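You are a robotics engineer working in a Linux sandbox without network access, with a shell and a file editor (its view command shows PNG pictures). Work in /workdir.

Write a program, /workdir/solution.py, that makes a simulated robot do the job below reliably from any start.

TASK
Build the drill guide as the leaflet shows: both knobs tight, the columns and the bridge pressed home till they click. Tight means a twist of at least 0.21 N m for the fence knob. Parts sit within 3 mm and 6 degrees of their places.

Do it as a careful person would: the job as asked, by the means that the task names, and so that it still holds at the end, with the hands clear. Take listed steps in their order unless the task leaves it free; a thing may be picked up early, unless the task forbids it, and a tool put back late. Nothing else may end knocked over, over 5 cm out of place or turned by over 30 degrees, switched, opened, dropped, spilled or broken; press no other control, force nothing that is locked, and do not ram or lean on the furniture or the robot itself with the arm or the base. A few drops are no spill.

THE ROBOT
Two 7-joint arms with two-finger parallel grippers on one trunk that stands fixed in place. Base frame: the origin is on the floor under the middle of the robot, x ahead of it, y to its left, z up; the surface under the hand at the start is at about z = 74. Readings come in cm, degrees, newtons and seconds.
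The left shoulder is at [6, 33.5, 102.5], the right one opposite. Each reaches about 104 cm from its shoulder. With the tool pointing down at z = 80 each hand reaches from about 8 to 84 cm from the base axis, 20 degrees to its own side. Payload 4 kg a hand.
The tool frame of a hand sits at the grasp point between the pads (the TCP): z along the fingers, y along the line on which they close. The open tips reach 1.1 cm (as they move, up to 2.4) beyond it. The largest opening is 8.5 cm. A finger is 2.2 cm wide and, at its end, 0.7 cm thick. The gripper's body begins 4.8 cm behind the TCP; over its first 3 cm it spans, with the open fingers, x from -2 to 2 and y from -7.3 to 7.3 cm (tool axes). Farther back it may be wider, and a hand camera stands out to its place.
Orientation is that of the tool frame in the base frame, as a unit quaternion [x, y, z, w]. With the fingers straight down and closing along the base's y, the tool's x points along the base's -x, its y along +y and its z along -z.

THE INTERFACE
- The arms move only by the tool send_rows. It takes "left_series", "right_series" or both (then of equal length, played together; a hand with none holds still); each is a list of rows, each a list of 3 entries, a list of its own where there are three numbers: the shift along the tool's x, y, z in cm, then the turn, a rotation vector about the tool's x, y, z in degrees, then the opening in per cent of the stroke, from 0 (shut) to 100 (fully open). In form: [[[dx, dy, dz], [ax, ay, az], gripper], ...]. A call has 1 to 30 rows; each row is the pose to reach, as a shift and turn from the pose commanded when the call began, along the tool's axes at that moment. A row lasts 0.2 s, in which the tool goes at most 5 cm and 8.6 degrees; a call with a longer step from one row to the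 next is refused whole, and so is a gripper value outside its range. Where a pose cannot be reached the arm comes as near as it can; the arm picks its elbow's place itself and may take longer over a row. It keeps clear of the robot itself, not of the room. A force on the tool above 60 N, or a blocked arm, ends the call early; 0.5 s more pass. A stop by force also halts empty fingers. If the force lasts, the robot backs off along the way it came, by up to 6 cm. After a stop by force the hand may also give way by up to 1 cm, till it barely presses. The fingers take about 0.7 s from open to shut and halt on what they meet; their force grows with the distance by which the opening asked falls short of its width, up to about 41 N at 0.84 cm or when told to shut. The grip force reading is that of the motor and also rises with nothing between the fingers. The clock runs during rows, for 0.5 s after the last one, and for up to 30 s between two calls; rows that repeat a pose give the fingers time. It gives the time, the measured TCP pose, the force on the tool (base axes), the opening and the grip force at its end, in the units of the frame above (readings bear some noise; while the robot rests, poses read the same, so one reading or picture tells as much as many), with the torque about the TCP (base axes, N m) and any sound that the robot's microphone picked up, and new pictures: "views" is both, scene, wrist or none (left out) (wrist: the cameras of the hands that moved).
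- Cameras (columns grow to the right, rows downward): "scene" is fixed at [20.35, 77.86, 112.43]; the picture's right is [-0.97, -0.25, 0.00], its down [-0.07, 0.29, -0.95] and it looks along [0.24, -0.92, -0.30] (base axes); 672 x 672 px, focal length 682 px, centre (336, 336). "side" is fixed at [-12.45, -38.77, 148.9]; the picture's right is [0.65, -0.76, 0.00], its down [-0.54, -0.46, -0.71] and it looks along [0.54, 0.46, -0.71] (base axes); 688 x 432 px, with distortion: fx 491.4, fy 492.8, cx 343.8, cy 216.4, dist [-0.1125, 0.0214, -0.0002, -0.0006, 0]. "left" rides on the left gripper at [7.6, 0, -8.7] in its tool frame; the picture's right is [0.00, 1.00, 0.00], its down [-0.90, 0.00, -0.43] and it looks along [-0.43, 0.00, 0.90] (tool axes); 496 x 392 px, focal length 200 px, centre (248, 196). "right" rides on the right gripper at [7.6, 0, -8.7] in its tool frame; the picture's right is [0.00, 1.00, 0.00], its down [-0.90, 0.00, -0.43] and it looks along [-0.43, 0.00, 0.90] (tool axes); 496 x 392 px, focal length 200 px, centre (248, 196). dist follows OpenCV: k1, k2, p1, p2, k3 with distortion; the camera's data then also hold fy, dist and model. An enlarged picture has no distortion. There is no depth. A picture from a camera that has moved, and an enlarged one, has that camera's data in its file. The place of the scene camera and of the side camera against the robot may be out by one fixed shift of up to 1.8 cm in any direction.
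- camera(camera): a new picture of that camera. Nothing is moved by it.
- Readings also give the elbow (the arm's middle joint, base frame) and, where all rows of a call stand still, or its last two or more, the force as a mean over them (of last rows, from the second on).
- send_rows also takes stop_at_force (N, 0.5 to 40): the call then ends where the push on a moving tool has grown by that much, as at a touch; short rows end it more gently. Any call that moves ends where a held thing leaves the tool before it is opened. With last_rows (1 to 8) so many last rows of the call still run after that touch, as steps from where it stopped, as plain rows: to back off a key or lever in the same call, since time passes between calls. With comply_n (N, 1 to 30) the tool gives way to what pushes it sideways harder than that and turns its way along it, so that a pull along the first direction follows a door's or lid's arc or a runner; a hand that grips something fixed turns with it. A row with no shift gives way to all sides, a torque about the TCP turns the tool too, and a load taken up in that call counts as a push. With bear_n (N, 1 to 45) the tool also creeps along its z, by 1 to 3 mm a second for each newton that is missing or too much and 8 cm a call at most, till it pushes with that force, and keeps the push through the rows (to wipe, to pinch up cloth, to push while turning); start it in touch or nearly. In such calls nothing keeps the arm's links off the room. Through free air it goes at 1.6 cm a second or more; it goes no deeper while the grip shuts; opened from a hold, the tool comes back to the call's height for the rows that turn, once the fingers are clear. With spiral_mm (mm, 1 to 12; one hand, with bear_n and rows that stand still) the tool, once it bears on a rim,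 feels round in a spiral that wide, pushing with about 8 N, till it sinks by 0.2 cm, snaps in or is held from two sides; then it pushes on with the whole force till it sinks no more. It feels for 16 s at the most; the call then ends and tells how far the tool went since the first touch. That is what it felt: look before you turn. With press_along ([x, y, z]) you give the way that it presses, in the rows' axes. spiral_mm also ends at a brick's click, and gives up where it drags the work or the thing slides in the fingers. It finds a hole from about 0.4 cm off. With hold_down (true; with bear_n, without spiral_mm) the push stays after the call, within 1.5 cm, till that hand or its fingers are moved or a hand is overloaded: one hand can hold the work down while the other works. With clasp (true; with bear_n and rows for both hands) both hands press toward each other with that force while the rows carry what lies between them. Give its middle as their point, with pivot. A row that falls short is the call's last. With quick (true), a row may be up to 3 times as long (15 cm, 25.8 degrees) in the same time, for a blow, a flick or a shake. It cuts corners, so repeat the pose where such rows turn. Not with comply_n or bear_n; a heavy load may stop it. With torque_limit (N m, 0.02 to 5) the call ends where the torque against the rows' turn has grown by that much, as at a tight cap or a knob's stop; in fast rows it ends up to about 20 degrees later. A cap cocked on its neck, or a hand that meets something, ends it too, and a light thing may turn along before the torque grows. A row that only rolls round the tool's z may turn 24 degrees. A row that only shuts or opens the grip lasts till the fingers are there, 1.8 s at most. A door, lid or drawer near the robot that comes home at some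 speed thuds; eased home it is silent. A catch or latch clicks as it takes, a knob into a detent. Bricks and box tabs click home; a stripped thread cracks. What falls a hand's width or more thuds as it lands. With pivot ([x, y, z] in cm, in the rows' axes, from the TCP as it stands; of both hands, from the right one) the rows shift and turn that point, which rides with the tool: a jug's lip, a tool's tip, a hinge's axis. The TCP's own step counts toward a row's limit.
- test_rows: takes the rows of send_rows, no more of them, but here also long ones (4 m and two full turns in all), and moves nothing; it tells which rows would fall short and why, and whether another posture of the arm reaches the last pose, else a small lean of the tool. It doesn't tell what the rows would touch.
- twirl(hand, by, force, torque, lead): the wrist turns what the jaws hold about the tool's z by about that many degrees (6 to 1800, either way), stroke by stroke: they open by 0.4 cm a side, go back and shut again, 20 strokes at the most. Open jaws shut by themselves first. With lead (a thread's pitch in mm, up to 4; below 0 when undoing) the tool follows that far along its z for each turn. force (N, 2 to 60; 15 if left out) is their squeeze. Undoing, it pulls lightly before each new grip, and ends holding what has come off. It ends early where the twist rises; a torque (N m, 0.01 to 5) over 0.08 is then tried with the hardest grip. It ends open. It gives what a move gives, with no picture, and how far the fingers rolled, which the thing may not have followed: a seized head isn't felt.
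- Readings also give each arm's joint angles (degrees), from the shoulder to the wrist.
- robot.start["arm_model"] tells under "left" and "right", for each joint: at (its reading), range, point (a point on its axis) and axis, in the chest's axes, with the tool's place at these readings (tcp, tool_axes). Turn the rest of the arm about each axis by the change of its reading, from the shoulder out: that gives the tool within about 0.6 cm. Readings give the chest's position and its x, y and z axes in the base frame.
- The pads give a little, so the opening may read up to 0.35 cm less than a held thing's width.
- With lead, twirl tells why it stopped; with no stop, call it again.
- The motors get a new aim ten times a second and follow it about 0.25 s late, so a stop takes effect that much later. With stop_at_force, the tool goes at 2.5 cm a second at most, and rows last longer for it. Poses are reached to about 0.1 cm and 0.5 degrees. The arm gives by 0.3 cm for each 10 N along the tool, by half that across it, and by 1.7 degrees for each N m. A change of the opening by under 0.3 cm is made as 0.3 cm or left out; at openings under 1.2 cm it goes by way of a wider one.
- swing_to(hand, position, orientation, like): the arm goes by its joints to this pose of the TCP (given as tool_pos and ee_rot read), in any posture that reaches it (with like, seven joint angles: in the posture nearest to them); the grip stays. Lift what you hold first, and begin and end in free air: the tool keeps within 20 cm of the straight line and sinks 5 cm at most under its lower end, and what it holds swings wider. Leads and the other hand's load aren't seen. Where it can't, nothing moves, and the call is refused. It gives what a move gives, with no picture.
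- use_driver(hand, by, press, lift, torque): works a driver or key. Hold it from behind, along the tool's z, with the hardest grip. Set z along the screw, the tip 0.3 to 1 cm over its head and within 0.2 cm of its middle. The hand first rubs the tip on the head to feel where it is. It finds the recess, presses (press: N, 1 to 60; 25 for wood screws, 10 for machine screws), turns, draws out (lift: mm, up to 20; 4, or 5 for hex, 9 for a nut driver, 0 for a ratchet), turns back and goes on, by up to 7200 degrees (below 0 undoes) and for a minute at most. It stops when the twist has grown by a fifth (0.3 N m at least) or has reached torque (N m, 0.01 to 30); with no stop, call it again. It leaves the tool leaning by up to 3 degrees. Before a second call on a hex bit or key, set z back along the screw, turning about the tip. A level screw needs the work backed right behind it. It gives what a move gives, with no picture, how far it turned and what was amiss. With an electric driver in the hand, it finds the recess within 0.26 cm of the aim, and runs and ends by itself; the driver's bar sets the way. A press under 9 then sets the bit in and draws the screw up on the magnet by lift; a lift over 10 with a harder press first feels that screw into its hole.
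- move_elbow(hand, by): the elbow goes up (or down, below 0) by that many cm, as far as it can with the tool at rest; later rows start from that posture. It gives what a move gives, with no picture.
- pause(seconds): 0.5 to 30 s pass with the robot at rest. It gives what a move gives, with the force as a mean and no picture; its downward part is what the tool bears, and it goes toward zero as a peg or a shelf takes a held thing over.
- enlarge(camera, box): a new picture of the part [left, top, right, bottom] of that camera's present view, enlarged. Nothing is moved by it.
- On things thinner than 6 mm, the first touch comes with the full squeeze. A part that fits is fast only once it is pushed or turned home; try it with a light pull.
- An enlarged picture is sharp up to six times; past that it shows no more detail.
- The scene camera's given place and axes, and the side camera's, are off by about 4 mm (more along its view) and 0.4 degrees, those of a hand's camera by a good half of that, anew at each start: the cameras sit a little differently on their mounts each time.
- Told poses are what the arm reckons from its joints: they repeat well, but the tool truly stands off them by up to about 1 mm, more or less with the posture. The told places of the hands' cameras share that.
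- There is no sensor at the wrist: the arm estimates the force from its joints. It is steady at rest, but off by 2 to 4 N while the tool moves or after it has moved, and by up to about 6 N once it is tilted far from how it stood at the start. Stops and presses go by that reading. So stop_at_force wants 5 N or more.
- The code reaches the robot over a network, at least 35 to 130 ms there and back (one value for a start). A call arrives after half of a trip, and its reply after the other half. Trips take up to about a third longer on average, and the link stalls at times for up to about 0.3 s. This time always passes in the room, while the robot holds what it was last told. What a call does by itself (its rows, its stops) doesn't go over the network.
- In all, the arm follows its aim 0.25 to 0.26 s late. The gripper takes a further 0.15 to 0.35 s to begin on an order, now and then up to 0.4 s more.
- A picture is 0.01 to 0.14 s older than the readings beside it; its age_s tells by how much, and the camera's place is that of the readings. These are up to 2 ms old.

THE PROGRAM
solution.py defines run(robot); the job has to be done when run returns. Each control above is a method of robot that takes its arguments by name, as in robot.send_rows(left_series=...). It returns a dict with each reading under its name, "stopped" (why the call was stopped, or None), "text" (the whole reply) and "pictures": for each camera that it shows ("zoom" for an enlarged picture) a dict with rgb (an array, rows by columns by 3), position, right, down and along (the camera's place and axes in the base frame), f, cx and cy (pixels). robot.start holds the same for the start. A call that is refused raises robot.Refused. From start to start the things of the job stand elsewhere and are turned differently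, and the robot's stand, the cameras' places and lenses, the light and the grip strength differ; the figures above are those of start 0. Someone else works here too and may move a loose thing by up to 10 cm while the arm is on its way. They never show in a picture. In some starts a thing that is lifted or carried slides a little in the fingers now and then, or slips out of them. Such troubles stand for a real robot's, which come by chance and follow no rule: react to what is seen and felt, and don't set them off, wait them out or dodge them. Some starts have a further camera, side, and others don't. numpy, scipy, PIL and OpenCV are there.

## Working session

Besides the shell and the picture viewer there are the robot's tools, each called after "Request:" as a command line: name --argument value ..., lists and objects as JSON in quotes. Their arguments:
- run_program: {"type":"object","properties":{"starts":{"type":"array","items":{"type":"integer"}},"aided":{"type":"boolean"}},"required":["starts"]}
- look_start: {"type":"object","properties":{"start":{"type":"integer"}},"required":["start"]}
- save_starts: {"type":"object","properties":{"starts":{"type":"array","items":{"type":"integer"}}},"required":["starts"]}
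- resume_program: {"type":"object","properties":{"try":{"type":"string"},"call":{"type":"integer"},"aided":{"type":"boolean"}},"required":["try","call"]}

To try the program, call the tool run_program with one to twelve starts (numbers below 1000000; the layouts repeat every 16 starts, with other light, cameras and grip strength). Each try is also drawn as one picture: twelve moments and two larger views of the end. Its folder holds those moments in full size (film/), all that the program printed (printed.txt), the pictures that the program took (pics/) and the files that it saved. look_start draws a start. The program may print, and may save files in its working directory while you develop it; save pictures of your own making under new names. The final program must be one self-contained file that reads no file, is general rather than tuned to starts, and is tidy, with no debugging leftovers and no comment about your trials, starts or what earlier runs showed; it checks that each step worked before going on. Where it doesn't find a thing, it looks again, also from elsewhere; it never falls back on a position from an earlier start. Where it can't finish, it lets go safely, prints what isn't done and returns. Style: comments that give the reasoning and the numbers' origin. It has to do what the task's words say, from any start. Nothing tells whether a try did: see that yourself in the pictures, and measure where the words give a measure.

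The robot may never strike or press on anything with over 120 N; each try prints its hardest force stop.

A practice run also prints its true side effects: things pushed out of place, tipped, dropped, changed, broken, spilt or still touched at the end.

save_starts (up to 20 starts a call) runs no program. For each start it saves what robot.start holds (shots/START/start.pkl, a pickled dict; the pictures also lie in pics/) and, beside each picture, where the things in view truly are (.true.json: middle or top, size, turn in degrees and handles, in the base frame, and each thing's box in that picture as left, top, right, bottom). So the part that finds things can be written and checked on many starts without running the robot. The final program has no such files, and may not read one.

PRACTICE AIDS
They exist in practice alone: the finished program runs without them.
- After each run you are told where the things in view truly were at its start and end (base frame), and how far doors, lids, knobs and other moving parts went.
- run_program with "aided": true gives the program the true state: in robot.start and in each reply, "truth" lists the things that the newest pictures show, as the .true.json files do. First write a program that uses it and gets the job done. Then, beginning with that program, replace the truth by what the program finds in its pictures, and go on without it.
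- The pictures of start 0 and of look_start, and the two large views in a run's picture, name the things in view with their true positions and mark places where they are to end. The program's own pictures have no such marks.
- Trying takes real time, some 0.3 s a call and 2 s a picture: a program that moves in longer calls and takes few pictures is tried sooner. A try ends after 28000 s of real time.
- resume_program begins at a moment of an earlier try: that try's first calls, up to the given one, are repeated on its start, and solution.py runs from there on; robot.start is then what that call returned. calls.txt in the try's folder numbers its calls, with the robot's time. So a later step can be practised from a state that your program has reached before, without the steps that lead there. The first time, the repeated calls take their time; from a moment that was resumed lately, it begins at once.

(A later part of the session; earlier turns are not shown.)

```bash
cd /workdir/dev; ls; wc -l a_geom.py b_parts.py c_fit.py d_find.py e_arm.py f_plan.py g_knob.py g_job.py; cat mk.sh; cat lg.sh; cat z_dev.py
```

```text
M13left.pkl
M13right.pkl
a_geom.py
b_parts.py
bak1
c_fit.py
cache
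d_find.py
dv.py
e_arm.py
ed.py
f_plan.py
g_job.py
g_knob.py
kin.py
kin_body.py
knobs.py
lg.sh
meas.py
mk.sh
mkset.py
mont.py
p12.py
p_survey.py
probe_lib.py
replay.py
t1.py
t10.py
t11.py
t12.py
t13.py
t14.py
t15.py
t16.py
t17.py
t18.py
t19.py
t2.py
t20.py
t21.py
t22.py
t23.py
t24.py
t3.py
t30.py
t31.py
t32.py
t33.py
t34.py
t35.py
t36.py
t37.py
t38.py
t39.py
t4.py
t40.py
t41.py
t42.py
t43.py
t44.py
t45.py
t5.py
t6.py
t7.py
t8.py
t9.py
t_cal.py
t_dims.py
turns.py
x_drop.py
x_nofence.py
x_unwind.py
z_dev.py
   275 a_geom.py
    94 b_parts.py
   261 c_fit.py
   412 d_find.py
   305 e_arm.py
   278 f_plan.py
    96 g_knob.py
   558 g_job.py
  2279 total
#!/bin/bash
cd /workdir/dev; cat a_geom.py b_parts.py c_fit.py d_find.py e_arm.py f_plan.py g_knob.py g_job.py > /workdir/solution.py
[ "$1" = final ] || cat z_dev.py $@ >> /workdir/solution.py
python -m py_compile /workdir/solution.py && wc -l /workdir/solution.py
#!/bin/bash
# lg.sh run [from to]: compact log
f=/workdir/runs/$1/dev.txt
sed -E 's/!! (left|right) joints allow a turn about the tool.s z of: \[[-0-9., ]*\] ?\|?//; s/\(left hand\)//; s/\(right hand\)//; s/the force on the tool changed by as much as was asked.*/TOUCH/; s/; the commanded pose now lies.*//; s/stop_at_force/saf/; s/ +/ /g' $f | awk -v a=${2:-0} -v b=${3:-99999} '($1+0>=a && $1+0<=b)'


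# ===== development wrapper (not part of the final program) =====
import pickle, time, traceback, os
np.set_printoptions(precision=2, suppress=True, linewidth=200)
_L = open('dev.txt', 'w') if __name__ != 'offline' else None
_S = dict(job=None, n=0, truth={}, log=[], t0=time.time())
def _say(*a):
    j = _S['job']; line = '%4d %6.1f ' % (_S['n'], j.rig.reading['clock'] if j else 0) + ' '.join(str(x) for x in a)
    if _L: _L.write(line + '\n'); _L.flush()
    else: print(line)
def _rel(p):
    b = _S['job'].bench.base
    return np.asarray(p) - (_S.setdefault('B', b[:3, 3].copy()) if b is not None else 0)
_TN = {'bush':'drill bush','fence':'edge fence','spring':'return spring','carriage':'guide carriage','knob':'fence knob','column':'guide column','bridge':'top bridge'}
def _true(kind, T):
    pts = kind.shape.skin()[0]; c = apply(T, (pts.min(0) + pts.max(0)) / 2)
    L = [t for t in _S['truth'].get(_TN.get(kind.name, kind.name), [])]
    if not L: return ''
    t = min(L, key=lambda t: norm(np.array(t['centre']) - c))
    return 'ERR %s tilt %.0f/%s' % (c - t['centre'], tilt_of(T), t.get('tilt'))
class _Rec:
    def __init__(s, robot): s.r, s.start, s.Refused = robot, robot.start, robot.Refused
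    def __getattr__(s, name):
        def f(**k):
            _S['n'] += 1
            try: r = getattr(s.r, name)(**k)
            except s.r.Refused as e:
                _S['log'].append((name, k, str(e))); _say('REFUSED', name, e); raise
            _S['log'].append((name, k, r))
            if r.get('pictures') and r.get('truth') is not None:
                _S['truth'] = {}
                for t in r['truth']:
                    if 'centre' in t: _S['truth'].setdefault(t['name'], []).append(t)
            if name not in ('enlarge', 'camera'):
                h = k.get('hand') or ('left' if 'left_series' in k else 'right')
                extra = [l for l in r['text'].split('\n') if not l.startswith(('left_', 'right_', 'clock', 'chest')) and l.strip()]
                opt = {a: b for a, b in k.items() if 'series' not in a}
                _say('      .', h[0], len(k.get(h + '_series', [])), opt or '', _rel(r[h + '_tool_pos']) if 'B' in _S else r[h + '_tool_pos'], 'F', r[h + '_force'], 'Mz', r[h + '_moment'][2], 'w', r[h + '_gripper_width'], r[h + '_grip_force'],
                     [int(a) for a in r[h + '_joint angles']], ('!! ' + ' | '.join(extra)[:260]) if extra else '')
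            return r
        return f
def _wrap(owner, name, show):
    f = getattr(owner, name) if not isinstance(owner, dict) else owner[name]
    def g(*a, **k):
        t = time.process_time()
        if owner is Job and name in ('do', 'tighten', 'press_home', 'lay_down', 'recover', 'find_guide', 'overview', 'seek_base'):
            _say('>>', name, *[x.kind.name for x in a[1:2] if hasattr(x, 'kind')])
        try: r = f(*a, **k)
        except Trouble as e:
            if not hasattr(e, 'said'): e.said = 1; _say('TROUBLE', name, e)
            raise
        if show: _say(name, *show(r, *a, **k), '(%.0fs)' % (time.process_time() - t) if time.process_time() - t > 3 else '')
        return r
    owner.__setitem__(name, g) if isinstance(owner, dict) else setattr(owner, name, g)
def _part(p): return p.kind.name, _rel(p.middle), 'tilt %.0f yaw %.0f' % (tilt_of(p.T), yaw_of(p.T)), 'score %.2f' % p.score, _true(p.kind, p.T)
for _n in ('do', 'tighten', 'press_home', 'lay_down', 'recover', 'find_guide', 'overview', 'seek_base', 'insert', 'locate', 'look_at', 'travel', 'take', 'drag'): _wrap(Job, _n, None)
_wrap(Job, 'survey', lambda r, j: [j.bench.base[:3, 3], 'yaw %.2f' % yaw_of(j.bench.base), 'board', j.bench.board[:3, 3], *[('\n        mount', h.lens.mount[:3, 3], rotvec(h.lens.mount[:3, :3]), h.lens.gains) and '\n        mount %s %s %s' % (h.lens.mount[:3, 3], rotvec(h.lens.mount[:3, :3]), h.lens.gains) for h in j.hands], *['\n        ' + ' '.join(map(str, _part(p)[:4])) for p in j.bench.loose]])
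_wrap(Job, 'touch_base', lambda r, j, h: ['%.3f' % r, 'was %.3f' % j.bench.base[2, 3]])
_wrap(Bench, 'find_base', lambda r, b, v: ['%.2f' % r, b.base[:3, 3] if b.base is not None else None, b.base is not None and '%.1f' % yaw_of(b.base)])
_wrap(Job, 'inspect', lambda r, j, s, seat, n: [*_part(r), 'from', _rel(s.middle), '%.2f' % s.score])
_wrap(Job, 'sits', lambda r, j, k, s: [k.kind.name, bool(r)])
_wrap(globals(), 'calibrate', lambda r, *a: [r[0][:3, 3], '%.2f' % yaw_of(r[0]), '%.2f' % r[1]])
_wrap(globals(), 'plan_for', lambda r, b, p, *a: ['NONE'] if r[0] is None else [r[0].hand.name, r[1], 'cost %.1f gap %.2f drop %.1f lean %.0f %.0f' % (r[0].cost, r[0].gap, r[0].drop, 180 - tilt_of(p.T @ r[0].grasp), 180 - tilt_of(r[0].goal @ r[0].grasp)), 'held', apply(inv(r[0].grasp), p.kind.middle), 'goal', _rel(r[0].goal[:3, 3]), '%.0f' % tilt_of(r[0].goal)])
_wrap(globals(), 'plan_drag', lambda r, *a: [r[0].name, _rel(r[1][:3, 3]), lean_and_spin(r[1][:3, :3]), r[2]])
_wrap(Job, 'play_of', lambda r, *a: [r])
_wrap(globals(), 'steadying_pose', lambda r, *a: [_rel(r[:3, 3]), lean_and_spin(r[:3, :3])])
def _knob(r, sp, start, bias):
    T = _S['log'][-1][2].get('truth') or []; p = sp.hand.pose()[:3, 3]
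    k = [t for t in T if t['name'] == 'fence knob']; b = [t for t in T if t['name'] == 'guide base']
    k = min(k, key=lambda t: norm(t['centre'] - p)) if k else None
    return ['TW', r, 'bias %.2f' % bias, 'at', sp.angle - start, 'rel', k and b and wrap(k['yaw'] - b[0]['yaw']), b and b[0]['centre'][:2], b and b[0]['yaw']]
_wrap(Spinner, 'short_stroke', _knob)
_fit = fit_pose
def fit_pose(shape, T, views, slack, others=(), axes=np.eye(3), reaches=(0.25, 0.15, 0.1, 0.07), prior=None):
    import sys
    r = _fit(shape, T, views, slack, others, axes, reaches, prior)
    f = sys._getframe(1); who = f.f_code.co_name
    if who == 'scored': f = f.f_back; who = f.f_code.co_name
    if who in ('take', 'measure_hold', 'measure_guide', 'sits'):
        P = T if prior is None else prior; c = shape.skin()[0].mean(0)
        if who == 'sits': P = f.f_locals['part'].T
        kind = next((k for k in sum(FAMILIES, []) if k.shape is shape), None)
        _say('   fit', who, len(views), 'shift', (apply(r[0], c) - apply(P, c)) @ axes, 'turn', rotvec(r[0][:3, :3] @ P[:3, :3].T) @ axes, 'support %.2f' % r[1],
             _true(kind, r[0]) if kind else 'base %s %.1f' % (_rel(r[0][:3, 3]), yaw_of(r[0])))
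    return r
_scored = scored
def scored(kind, T, views, others, slack):
    import sys
    p = _scored(kind, T, views, others, slack); f = sys._getframe(1); who = f.f_code.co_name
    if who in ('take', 'sits'):
        P = f.f_locals['part'].T
        _say('   scored', who, len(views), '%.2f' % p.score, 'shift', p.middle - apply(P, kind.middle), 'turn %.1f' % off_seat(kind, p.T, P)[1], _true(kind, p.T))
    return p
_init = Job.__init__
def _new(self, robot): _init(self, robot); _S['job'] = self
Job.__init__ = _new
_run = run
def run(robot):
    try: _run(_Rec(robot))
    except Exception: _say(traceback.format_exc()); print(traceback.format_exc()[-900:])
    finally:
        import resource; _say('END real %.0f cpu %.0f rss %.0f' % (time.time() - _S['t0'], time.process_time(), resource.getrusage(resource.RUSAGE_SELF).ru_maxrss / 1024))
        if _L: pickle.dump((dict(robot.start), _S['log']), open('log.pkl', 'wb'))
```

```bash
cd /workdir/dev; cat g_job.py
```

```text
# ---------------------------------------------------------------------------
# The job
# ---------------------------------------------------------------------------

TABLE = 74.0  # from the task; a touch on the base corrects it
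COLUMN_TOP, CARRIAGE_AT = PLATE + COLUMN.height, np.array([1.5, 0, 5.6])  # the carriage rests on the springs
LUG_TOP = CARRIAGE_AT + LUG_AT + 8.2 * UP
KNOB_START = 3.0  # where a knob stands on the first turn of its thread
SURE = 0.3  # from close by, parts score 0.4 to 0.8 and things mistaken for them under 0.25
SEATED = 0.35  # in its place, and so in plain view, a part scores over 0.4
SWING_SAG = 5.0  # how far the tool may sink in a swing of the arm
HOVER = 1.3  # room under a part over its place, also for one that has slid in the fingers


class Step:
    """A part goes to `at` on the base.

    entry: its height where it first meets what it goes into or onto; mouths: where they meet.
    may_drop: how far above its place it may be let go, being guided from there.
    """

    def __init__(self, kind, at, entry, mouths, may_drop=0.0):
        self.kind, self.seat, self.entry, self.may_drop = kind, pose(at), entry, may_drop
        self.mouths = np.reshape(mouths, (-1, 3))
        self.start = shifted(self.seat, (KNOB_START - at[2]) * UP) if kind is KNOB else self.seat
        self.midway = (self.start + self.seat) / 2

    def has(self, T):
        """Whether a pose on the base is the part's place, to the task's 3 mm and 6 degrees, screwed down or not."""
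        offs = [off_seat(self.kind, T, place) for place in (self.start, self.midway, self.seat)]
        return any(shift < 0.3 and turn < 6 for shift, turn in offs)


COLUMN_TOPS = [at + COLUMN_TOP * UP for at in COLUMN_AT]
# The leaflet's steps 2 to 9; step 1, the base, lies ready. Of two places the one farther from the rack comes first.
STEPS = [
    Step(FENCE, (-4.8, 0, PLATE - 1.0), STUD - 1.0, [at + STUD * UP for at in STUD_AT]),
    Step(BUSH, BUSH_AT + (PLATE - 1.1) * UP, PLATE, BUSH_AT + PLATE * UP, 0.55),
    *[Step(KNOB, at + (PLATE + 1.2) * UP, STUD, at + STUD * UP) for at in STUD_AT],
    *[Step(COLUMN, at + PLATE * UP, BOSS, at + BOSS * UP) for at in COLUMN_AT],
    *[Step(SEAT, at + BOSS * UP, COLUMN_TOP, at + COLUMN_TOP * UP, 8.0) for at in COLUMN_AT],
    *[Step(SPRING, at + (BOSS + SEAT.height) * UP, COLUMN_TOP, at + COLUMN_TOP * UP, 6.0) for at in COLUMN_AT],
    Step(CARRIAGE, CARRIAGE_AT, COLUMN_TOP - 5.2, COLUMN_TOPS, 1.0),
    Step(RING, COLUMN_AT[0] + LUG_TOP * UP, COLUMN_TOP, COLUMN_TOPS[0], 2.5),
    Step(STOP, LUG_TOP - 4.5 * UP, LUG_TOP[2], LUG_TOP, 2.0),
    Step(BRIDGE, (1.5, 0, COLUMN_TOP - 1.0), COLUMN_TOP, COLUMN_TOPS),
]
LEVEL = (0.02, 0.02)  # the base lies flat: its slack in degrees about x and y


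def off_seat(kind, T, seat):
    """How far a part is from a place, in cm and degrees, spins and turnings that change nothing aside."""
    shift = norm(apply(T, kind.middle) - apply(seat, kind.middle))
    if not kind.round:
        return shift, norm(rotvec(seat[:3, :3].T @ T[:3, :3]))
    tilt = tilt_of(inv(seat) @ T)
    return shift, min(tilt, 180 - tilt) if kind.reversible else tilt


class Job:
    def __init__(self, robot):
        self.rig, self.bench = Rig(robot), Bench(TABLE)
        self.hands = [Hand(self.rig, name) for name in ("left", "right")]
        self.active = self.hands[0]
        self.views = []  # the latest close views of the part that is next
        self.misses = []  # parts, as they were seen, that the fingers then failed to get
        self.turned = 0  # how far the knob that was put on last has been run down

    # -- getting about

    def fly_to(self, hand, goal, opening=None):
        if hand.balks:
            hand.straighten()
        if hand.balks > 2 and Space(self.bench).headroom(hand.aim[None], hand)[0] < -SWING_SAG:
            hand.swing(self.high_rest(hand))
        poses, rising = route(Space(self.bench), hand, goal)
        # The fingers open only once they are up and clear.
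        later = hand.opening if opening is None else opening
        hand.fly(poses, [hand.opening] * rising + [later] * (len(poses) - rising))
        # Rolling the tool lets the elbow wander, which uses up the wrist's range.
        if abs(hand.swivel() - 15) > 45:
            self.rig.call("move_elbow", hand=hand.name, by=25)
            hand.fly([goal])

    def high_rest(self, hand):
        return shifted(hand.rest, (SWING_SAG + 1 + max(Space(self.bench).headroom(hand.rest[None], hand)[0], 0)) * UP)

    def park(self, hand):
        if not near(hand.aim, hand.rest, 2, 20):
            self.fly_to(hand, hand.rest)

    def travel(self, hand, goal, opening=None):
        for other in self.hands:
            if other is not hand:
                self.park(other)
        self.active = hand
        if hand.is_wound():
            self.fly_to(hand, self.high_rest(hand))
            hand.swing(hand.aim)
        self.fly_to(hand, goal, opening)

    def look_at(self, target, radius, count=2, without=()):
        """Pictures of a place from different sides, by the hand that is at work unless it is across the board."""
        space, others, views = Space(self.bench), self.bench.bodies(without), []
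        for hand in sorted(self.hands, key=lambda h: -h.side * target[1] - 20 * (h is self.active)):
            for tool in lookouts(space, hand, target, radius, count - len(views), others) if len(views) < count else ():
                self.travel(hand, tool)
                views.append(hand.look(around(target, radius)))
        if not views:
            raise Trouble("no camera can be brought to the place")
        return views

    # -- the first look round

    def station(self, hand, eye, target, spin):
        """Brings the camera to a place given from the base, or as near to it as the arm's reach allows."""
        centre = self.bench.base[:3, 3]
        tools = np.array([viewpoint(centre + eye + [ahead, 0, 0], centre + target, spin)
                          for ahead in sorted(range(-28, 17, 2), key=abs)])
        self.travel(hand, tools[(hand.leeway(tools) > 0).argmax()])

    def base_view(self, hand):
        corners = [(x, y, z) for x in (-7, 7) for y in (-9.5, 9.5) for z in (0, 3)]
        return hand.look(self.bench.base[:3, 3] + corners)

    def overview(self, hand):
        """Pictures of the hand's half of the bench from three sides, and of the base from the same places."""
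        wide, of_base, s = [], [], hand.side
        for eye, target, spin in (((-15, 14 * s, 33), (-2, 17 * s, 0), 90), ((12, 10 * s, 31), (8, 14 * s, 0), 180),
                                  ((-3, 30 * s, 33), (0, 16 * s, 0), 265)):
            self.station(hand, np.array(eye), np.array(target), spin * s)
            # The part of the picture above the fingers, in two halves for twice the detail.
            wide += [hand.snap([0, 0, 256, 232]), hand.snap([240, 0, 496, 232])]
            of_base.append(self.base_view(hand))
        return wide, of_base

    def touch_base(self, hand):
        """The height of the board, felt on the base's plate between bush hole and edge."""
        spot = apply(self.bench.base, [4.2, 0, PLATE]) + tip_of(0) * UP
        self.travel(hand, self.upright_over(hand, spot + 1.5 * UP), 0.0)
        if hand.feel(shifted(hand.aim, -3 * UP), 0.15):
            raise Trouble("the fingers did not meet the base")
        return hand.pose()[2, 3] - tip_of(0) - PLATE

    def upright_over(self, hand, point):
        """A pose with the tool straight down at a point, spun as little as is handy from where it is."""
        spins = np.arange(-180, 180, 15.0)
        tools = pose(point, aimed([0, 0, 0], lean_and_spin(hand.aim[:3, :3])[1] + spins))
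        crowded = Space(self.bench).shortfall(tools, 0.0, 0.0) > 0
        return tools[(awkwardness(hand, tools) + abs(spins) / 300 + 5 * crowded).argmin()]

    def survey(self):
        """Finds the base, trues the cameras on it, and lists the parts and what stands round them."""
        bench = self.bench
        wide = [hand.view(self.rig.call("camera", camera=hand.name)["pictures"][hand.name]) for hand in self.hands]
        if bench.find_base(wide) < 0.15:
            raise Trouble("the base is not in sight")
        of_base = []
        for hand in sorted(self.hands, key=lambda h: abs(h.pose()[1, 3] - bench.base[1, 3])):
            # Until the bench is mapped, the hands keep above the height of the columns in their rack.
            bench.clutter[:] = bench.base[2, 3] + COLUMN.height
            bench.clutter[norm(bench.grid.points()[..., :2] - bench.base[:2, 3]) < 18] = 0
            views = self.overview(hand)
            wide, of_base = wide + views[0], of_base + views[1]
            for eye, spin in (((3, 3 * hand.side, 21), 220), ((-7, -3 * hand.side, 20), 50)):
                self.station(hand, np.array(eye), UP, spin * hand.side)
                of_base.append(self.base_view(hand))
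            board = bench.base[:3, 3] + Grid((-16, -26), (12, 26), 1.0).points().reshape(-1, 3)
            seen = [sample(v.rgb, v.project(board[v.shows(board)])[None])[0] for v in views[0]]
            hand.lens.gains = (BOARD_RGB / np.median(np.vstack(seen), 0)).astype(np.float32)
        bench.find_base(wide)
        bench.base, borne = calibrate(of_base, bench.base, 0.3)
        if borne < 0.3:
            raise Trouble("the views of the base don't agree")
        bench.base[2, 3] = self.touch_base(self.active)
        bench.base, _ = calibrate(of_base, bench.base, 0.005)
        if not bench.find_board(wide):
            raise Trouble("the parts board is not in sight")
        bench.find_clutter(wide)
        bench.loose = []
        for family in FAMILIES:
            bench.find_parts(family, wide)

    def seek_base(self):
        """Looks for the base from high up, turning the cameras to several parts of the bench."""
        for hand, y in itertools.product(self.hands, (15, -5)):
            self.travel(hand, viewpoint(np.array([38, y * hand.side, 114]), np.array([48, 0, TABLE]), 180 * hand.side))
            if self.bench.find_base([hand.snap([0, 0, 496, 392])]) >= 0.15:
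                return

    # -- finding things afresh

    def measure_guide(self, views, shift, turn, others=()):
        """Fits the base and what is on it, if it has moved by no more than this. Tells whether it was found."""
        guide, slack = Guide(self.bench.built), (shift, shift, 0.01, *LEVEL, turn)
        others = list(others) + self.bench.fixed + [part.body for part in self.bench.loose]
        T, _ = settle(guide, self.bench.base, views, slack, others)
        T, borne = fit_pose(guide, T, views, slack, others, prior=self.bench.base)
        if borne > 0.28:
            self.bench.base = T
        return borne > 0.28

    def find_guide(self):
        """Measures the base anew, wherever it has been pushed or turned to."""
        bench, before = self.bench, self.bench.base
        views = self.look_at(before[:3, 3] + 2 * UP, 11)
        if not self.measure_guide(views, 0.6, 4.0):
            views += self.look_at(before[:3, 3], 19)
            if not (bench.find_base(views) and self.measure_guide(views, 0.6, 4.0)):
                bench.base = before
                raise Trouble("the base is not to be seen")

    def inspect(self, suspect, seat, count):
        """Looks closely at what was taken for a part. Gives the part, or its look-alike, that fits best there."""
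        bench, kind = self.bench, suspect.kind
        self.views = self.look_at(suspect.middle, kind.radius + 2.5, count, [suspect])
        bench.loose.remove(suspect)
        grid = Grid(suspect.middle - kind.radius - 3, suspect.middle + kind.radius + 3, 0.2)
        guesses = [suspect.T]
        if norm((suspect.middle - bench.base[:3, 3])[:2]) < 11:  # it may have fallen onto the base, or into place
            guesses += [shifted(suspect.T, PLATE * UP), seat]
        found = [part for rival in next(family for family in FAMILIES if kind in family) if bench.missing(rival)
                 for part in Search(bench, rival, self.views, grid).places(likely=guesses if rival is kind else ())[:3]]
        for part in found:
            part.score *= 0.7 ** sum(part.overlaps(miss) for miss in self.misses)
        return max(found + [Part(kind, suspect.T, 0.0)], key=lambda p: p.score + 0.05 * (p.kind is kind))

    def locate(self, kind, seat):
        """A loose part of the kind, just seen from close by. It looks wider and wider for one that is gone."""
        bench, rejected = self.bench, []
        family = next(family for family in FAMILIES if kind in family)
        for _ in range(8):
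            suspects = [part for part in bench.loose if part.kind is kind]
            if not suspects:
                bench.find_parts(family, sum((self.overview(hand)[0] for hand in self.hands), []), rejected)
                if not any(part.kind is kind for part in bench.loose):
                    break
                continue
            suspect = min(suspects, key=lambda p: norm(p.middle - bench.base[:3, 3]) + 30 * (p.score < SURE))
            part = self.inspect(suspect, seat, 2)
            if part.score > FAINT and (part.score < PLAIN or norm(part.middle - suspect.middle) > 1.5):
                bench.loose.append(part)  # it may have been only partly in the pictures
                part = self.inspect(part, seat, 3)
            if part.score > SURE:
                bench.loose.append(part)
                if part.kind is kind:
                    return part
                continue
            rejected.append(part)
            if suspect.score > SURE:  # it was there: someone has moved it, by 10 cm at most, or it has rolled
                ground = np.append(suspect.middle[:2], bench.floor.max() + 1)
                bench.find_parts(family, self.look_at(ground, 13 + kind.radius / 2, 3), rejected)
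        part = max([p for p in rejected if p.kind is kind], key=lambda p: p.score, default=None)
        if part is None or part.score < 0.6 * SURE:
            raise Trouble(f"no {kind.name} is to be seen")
        bench.loose.append(part)
        self.views = []
        return part

    # -- taking and putting

    def take(self, part, plan):
        hand, kind, opening = plan.hand, part.kind, plan.width + 2 * plan.gap
        # It stops with the tips short of the part, to look whether the part is still there.
        skin = apply(inv(plan.grasp), kind.shape.skin()[0])
        top = skin[(abs(skin[:, 0]) < 2) & (abs(skin[:, 1]) < 4), 2].min()
        self.travel(hand, part.T @ plan.grasp @ pose(-np.clip(tip_of(plan.width) - top + 1.5, 3, 7) * UP), opening)
        view, others = hand.look(around(part.middle, kind.radius + 1)), self.bench.bodies([part])
        if scored(kind, part.T, [view], others, (0.15, 0.15, 0.1, 2, 2, 2)).score < 0.4 * min(part.score, 0.5):
            raise Trouble(f"the {kind.name} is no longer where it was seen")
        views = [view] + [v for v in self.views if v.lens is hand.lens]
        part.T, _ = fit_pose(kind.shape, part.T, views, (0.15, 0.15, 0.04, 1, 1, 2), others, reaches=(0.15, 0.1, 0.07))
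        tool = part.T @ plan.grasp
        hand.go(tool @ pose(-3 * UP))
        if not hand.feel(tool, 0.4):
            if norm(hand.pose()[:3, 3] - tool[:3, 3]) > 0.4:
                raise Trouble(f"the fingers met something on their way to the {kind.name}")
            hand.go(hand.aim @ pose(-0.08 * UP))
        hand.jaws(0.0)
        if not -0.45 < hand.width() - plan.width < 0.35:
            hand.jaws(opening)
            raise Trouble(f"the fingers closed to {hand.width():.1f} cm, not on the {kind.name}")
        # The pads have brought the part into their middle and square to them.
        T = inv(hand.pose()) @ part.T
        T[1] = inv(plan.grasp)[1]
        u, _, vt = np.linalg.svd(T[:3, :3])
        hand.held, hand.held_width, hand.source = Part(kind, pose(T[:3, 3], u @ vt)), hand.width(), part.T
        self.bench.loose.remove(part)
        # What stands upright may be in a holder and goes straight up; what lies may be under an edge.
        hand.go(shifted(hand.aim, 2 * UP) if tilt_of(part.T) < 20 else hand.aim @ pose(-2 * UP))

    def drag(self, part):
        """Draws a part into the open. The pads grip it better than the bench does."""
        hand, tool, shift = plan_drag(self.bench, part, self.hands)
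        self.travel(hand, shifted(tool, 1.5 * UP), 0.0)
        if hand.feel(shifted(tool, -0.8 * UP), 0.15):
            hand.go(shifted(tool, 1.5 * UP))
            raise Trouble(f"the finger tips did not meet the {part.kind.name}")
        hand.play([hand.aim] * 3 + leg(hand.aim, shifted(hand.aim, shift), step=0.4), bear_n=7,
                  press_along=(-UP @ tool[:3, :3]).tolist())
        part.T = shifted(part.T, shift)
        hand.go(shifted(hand.aim, 5 * UP))

    def measure_hold(self, hand, views):
        """Fits the part in the fingers.

        One viewpoint tells its depth poorly, so its height in the fingers is trusted unless it has plainly slid.
        """
        held, tool, others = hand.held, hand.pose(), self.bench.bodies()
        shape, T, axes = held.kind.shape, tool @ held.T, tool[:3, :3]
        firm, borne = fit_pose(shape, T, views, (0.15, 0.05, 0.05, 0.7, 2, 1), others, axes)
        slack = (0.5, 0.08, 1.0, 1, 15, 1.5)
        slid, _ = settle(shape, T, views, slack, others, axes)
        slid, slid_borne = fit_pose(shape, slid, views, (0.15, 0.05, 0.6, 0.7, 10, 1), others, axes, prior=T)
        held.T = inv(tool) @ (slid if slid_borne > 1.2 * borne + 0.02 else firm)
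        return max(borne, slid_borne)

    def let_go(self, hand, T):
        """Opens the fingers and backs off. The part is then taken to be at T."""
        self.bench.loose.append(Part(hand.held.kind, T))
        hand.held = None
        hand.jaws(hand.held_width + 2 * RELEASE_GAP)
        hand.go(hand.aim @ pose(-3 * UP))

    def lay_down(self, hand, goal):
        """Sets the held part down at a pose on the bench."""
        # A holder is 4.5 deep at the most.
        self.travel(hand, shifted(goal, (5 if tilt_of(goal) < 20 else 2) * UP) @ inv(hand.held.T))
        middle = apply(hand.pose() @ hand.held.T, hand.held.kind.middle)
        self.measure_hold(hand, [hand.look(around(middle, hand.held.kind.radius + 1))])
        tool = goal @ inv(hand.held.T)
        hand.go(shifted(tool, (hand.aim[2, 3] - tool[2, 3]) * UP))
        hand.feel(shifted(tool, -0.1 * UP))
        self.let_go(hand, hand.pose() @ hand.held.T)

    def play_of(self, step, views, load):
        """How far the step's mouths lie from where the guide as a whole puts them: its parts have some play."""
        bench, shifts = self.bench, []
        for mouth, (kind, seat) in itertools.product(step.mouths, bench.built):
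            local, T = apply(inv(seat), mouth), bench.base @ seat
            if kind in (COLUMN, CARRIAGE) and kind.shape.distance(local, False) < 0.05:
                others = [body for body in bench.bodies() if not np.allclose(body[1], T)] + [load]
                seen, _ = fit_pose(kind.shape, T, views, (0.1, 0.1, 0.01, 0.3, 0.3, 0.3), others, reaches=(0.12, 0.07))
                shifts.append(apply(seen, local) - apply(T, local))
        return np.clip(np.mean(shifts or [0 * UP], 0), -0.15, 0.15) * [1, 1, 0]

    def insert(self, step, plan):
        """Lines the held part up over its place by picture and lowers it by feel."""
        hand, bench, kind = plan.hand, self.bench, step.kind
        seat = inv(bench.base) @ plan.goal
        rise, offset = step.entry - step.start[2, 3], 0 * UP

        def tool_at(height):
            return shifted(bench.base @ seat, offset + height * UP) @ inv(hand.held.T)

        def above():
            return hand.pose()[2, 3] - tool_at(0)[2, 3]

        self.travel(hand, tool_at(rise + HOVER))
        # The fits leave 0.5 mm of play, and the arm misses by up to 1. The picture is least sure along the
        # tool's x, so further tries go that way first.
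        for aside in ((0, 0), (0, 0), (-0.1, 0), (0.1, 0), (0, 0.08), (0, -0.08), (-0.2, 0), (0.2, 0)):
            T = hand.pose() @ hand.held.T
            mouth = min(apply(bench.base, step.mouths), key=lambda p: norm(p - (hand.pose() @ CAMERA)[:3, 3]))
            views = [hand.look(around([mouth, mouth + HOVER * UP], 2.4)),
                     hand.look(np.vstack([around(mouth, 5), apply(T, np.vstack(kind.shape.corners()))]))]
            if self.measure_hold(hand, views) < 0.15:
                raise Trouble(f"the {kind.name} can't be made out in the fingers")
            load = kind.shape, hand.pose() @ hand.held.T
            if not self.measure_guide(views, 0.25, 1.0, [load]):
                raise Trouble("the base is no longer where it was seen")
            offset = self.play_of(step, views, load) + rot_z(yaw_of(hand.aim)) @ [*aside, 0]
            hand.go(tool_at(rise + 0.5))
            if hand.feel(tool_at(rise - 0.5), 0.15):
                # Well in, a stop means that the part rubs; it is guided there and may be pushed a little harder.
                for force in (6, 8, 10):
                    if (hand.feel(tool_at(plan.drop - 0.1 * (plan.drop == 0)), 0.4, force)
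                            or not plan.drop + 0.4 < above() < rise - 1.0):
                        break
            if above() < plan.drop + 0.4:
                break
            hand.go(shifted(hand.aim, (rise + HOVER - above()) * UP))
        else:
            raise Trouble(f"the {kind.name} doesn't go in")
        if kind in (COLUMN, BRIDGE) and tilt_of(hand.aim) > 170:
            hand.press(28)
            hand.play(leg(hand.aim, shifted(hand.aim, 0.8 * UP)))
        self.let_go(hand, bench.base @ step.start)

    def recover(self):
        """After a trouble: puts back what is still held, and notes where a lost part fell."""
        for hand in self.hands:
            if hand.held and not hand.has_lost():
                with reported():
                    self.lay_down(hand, hand.source)
            if hand.has_lost():
                T, kind, hand.held = hand.pose() @ hand.held.T, hand.held.kind, None
                fall = apply(T, kind.shape.skin()[0])[:, 2].min() - self.bench.floor.max()
                self.bench.loose.append(Part(kind, shifted(T, -fall * UP)))

    # -- fastening

    def hold_base(self, hand, busy):
        """Presses the base down with one hand. Its own weight holds it against only about 0.3 N m."""
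        tool = steadying_pose(self.bench, hand, busy)
        self.fly_to(hand, shifted(tool, UP), 0.0)
        if hand.feel(shifted(tool, -UP), 0.15):
            raise Trouble("the fingers did not meet the base")
        hand.press(20, hold_down=True, press_along=(-UP @ tool[:3, :3]).tolist())

    def tighten(self, step):
        """Runs a knob down with the hand on its side, and tightens it while the other hand holds the base."""
        hand, helper = sorted(self.hands, key=lambda h: -h.side * step.seat[1, 3])
        spinner = Spinner(hand, apply(self.bench.base, step.seat[:3, 3]))
        self.travel(hand, spinner.at(0, -3), spinner.opening)
        try:
            if not hand.feel(spinner.at(0), 0.4):
                raise Trouble("the fingers met something on their way to the knob")
            stops = 0  # in a row; now and then one comes from the noise in the reading
            while self.turned < RUN_DOWN - SHORT_STROKE:
                stops = 0 if spinner.long_stroke(min(LONG_STROKE, RUN_DOWN - self.turned)) else stops + 1
                self.turned = self.turned + spinner.angle if stops < 3 else RUN_DOWN
            # For the short strokes the camera, which juts out by 10 cm, is turned away from the other hand.
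            start = min(range(0, LONG_STROKE - SHORT_STROKE + 1, 20),
                        key=lambda a: spinner.at(a + SHORT_STROKE / 2)[:2, 0] @ [0.5, helper.side])
            spinner.roll(start + SHORT_STROKE)
            self.hold_base(helper, [spinner.at(start + share * SHORT_STROKE) for share in (0, 0.5, 1)])
            spinner.finish(start)
        finally:
            spinner.open()
            if not near(helper.aim, helper.rest, 2, 20):
                helper.go(shifted(helper.aim, 5 * UP))
                self.park(helper)
            hand.go(shifted(hand.aim, 3 * UP))

    def press_home(self, step, clicks):
        """Presses with the shut finger tips over each column till the part has clicked."""
        hand, top = self.active, step.seat[2, 3] + step.kind.height
        for force, mouth in itertools.product((30, 42), step.mouths):
            if self.rig.clicks > clicks:
                return
            spot = apply(self.bench.base, [*mouth[:2], top + tip_of(0)])
            self.travel(hand, self.upright_over(hand, spot + 1.5 * UP), 0.0)
            if hand.feel(shifted(hand.aim, -1.9 * UP), 0.15):
                raise Trouble(f"the finger tips did not meet the {step.kind.name}")
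            hand.press(force)
            hand.go(shifted(hand.aim, 5 * UP))
        if self.rig.clicks == clicks:
            raise Trouble(f"the {step.kind.name} doesn't click")

    # -- checking

    def sits(self, step, expected):
        """Looks whether a part that is on the list of loose ones is in its place. Gives it, as it was seen."""
        bench, kind = self.bench, step.kind
        part = min((p for p in bench.loose if p.kind is kind),
                   key=lambda p: off_seat(kind, p.T, bench.base @ expected))
        for count in (1, 3):
            views = self.look_at(apply(bench.base @ expected, kind.middle), max(kind.radius + 1.5, 7), count, [part])
            if not self.measure_guide(views, 0.4, 3.0):
                self.find_guide()
            part.T, others = bench.base @ expected, bench.bodies([part])
            slack = (0.08, 0.08, 0.6 if kind is KNOB else 0.4, 3, 3, 1)
            seen = scored(kind, settle(kind.shape, part.T, views, slack, others)[0], views, others, slack)
            if seen.score > SEATED and step.has(inv(bench.base) @ seen.T):
                part.T = seen.T
                return part
        return None

    # -- the whole

    def bring(self, step):
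        """Moves a part toward its place. Tells whether it should be there now."""
        goal = self.bench.base @ step.start
        part = self.locate(step.kind, goal)
        if step.has(inv(self.bench.base) @ part.T):
            return True
        self.misses.append(Part(part.kind, part.T))  # until the fingers have got it
        hands = [(hand, 0.3 * (hand is not self.active)) for hand in self.hands]
        plan, direct = plan_for(self.bench, part, goal, step.may_drop, hands)
        if plan is None:
            self.drag(part)
            self.misses.pop()
            return False
        self.take(part, plan)
        self.misses.pop()
        self.turned = 0
        if direct:
            self.insert(step, plan)
        else:
            self.lay_down(plan.hand, plan.goal)
        return direct

    def fasten(self, step, part, clicks):
        if step.kind is KNOB:
            self.tighten(step)
            # One view tells the height to about 2 mm; a knob that is jammed on the first turn stands 6 higher.
            if not self.sits(step, step.seat) or off_seat(KNOB, part.T, self.bench.base @ step.seat)[0] > 0.4:
                raise Trouble("the knob is not down on the fence")
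        elif step.kind in (COLUMN, BRIDGE):
            self.press_home(step, clicks)

    def do(self, step):
        bench, clicks, placed = self.bench, self.rig.clicks, False
        for memory in [self.misses] + [hand.mishaps for hand in self.hands]:
            memory.clear()
        for _ in range(14):
            try:
                part = placed and self.sits(step, step.start)
                if part:
                    self.fasten(step, part, clicks)
                    bench.loose.remove(part)
                    bench.built.append((step.kind, step.seat))
                    return
                placed = False
                placed = self.bring(step)
            except Trouble as trouble:
                print(f"{step.kind.name}: {trouble}")
                if not self.active.has_lost():  # a slip is chance, and no fault of the pose
                    self.active.mishaps.append(self.active.aim)
                self.recover()
                with reported():  # whatever went wrong may have shifted the base
                    self.find_guide()
        raise Trouble(f"the {step.kind.name} is not in its place")

    def begin(self):
        for _ in range(3):
            try:
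                return self.survey()
            except Trouble as trouble:
                print(trouble)
                self.seek_base()
        raise Trouble("the bench could not be made out")

    def build(self):
        self.begin()
        for step in STEPS:
            self.do(step)

    def withdraw(self):
        self.recover()
        for hand in sorted(self.hands, key=lambda h: h is not self.active):
            self.park(hand)


def run(robot):
    job = Job(robot)
    try:
        job.build()
        print("The drill guide is built.")
    except Trouble as trouble:
        print(f"Stopped: {trouble}. Not done: " + ", ".join(s.kind.name for s in STEPS[len(job.bench.built):]))
    try:
        job.withdraw()
    except Trouble as trouble:
        print(f"The hands could not be drawn back: {trouble}")
```

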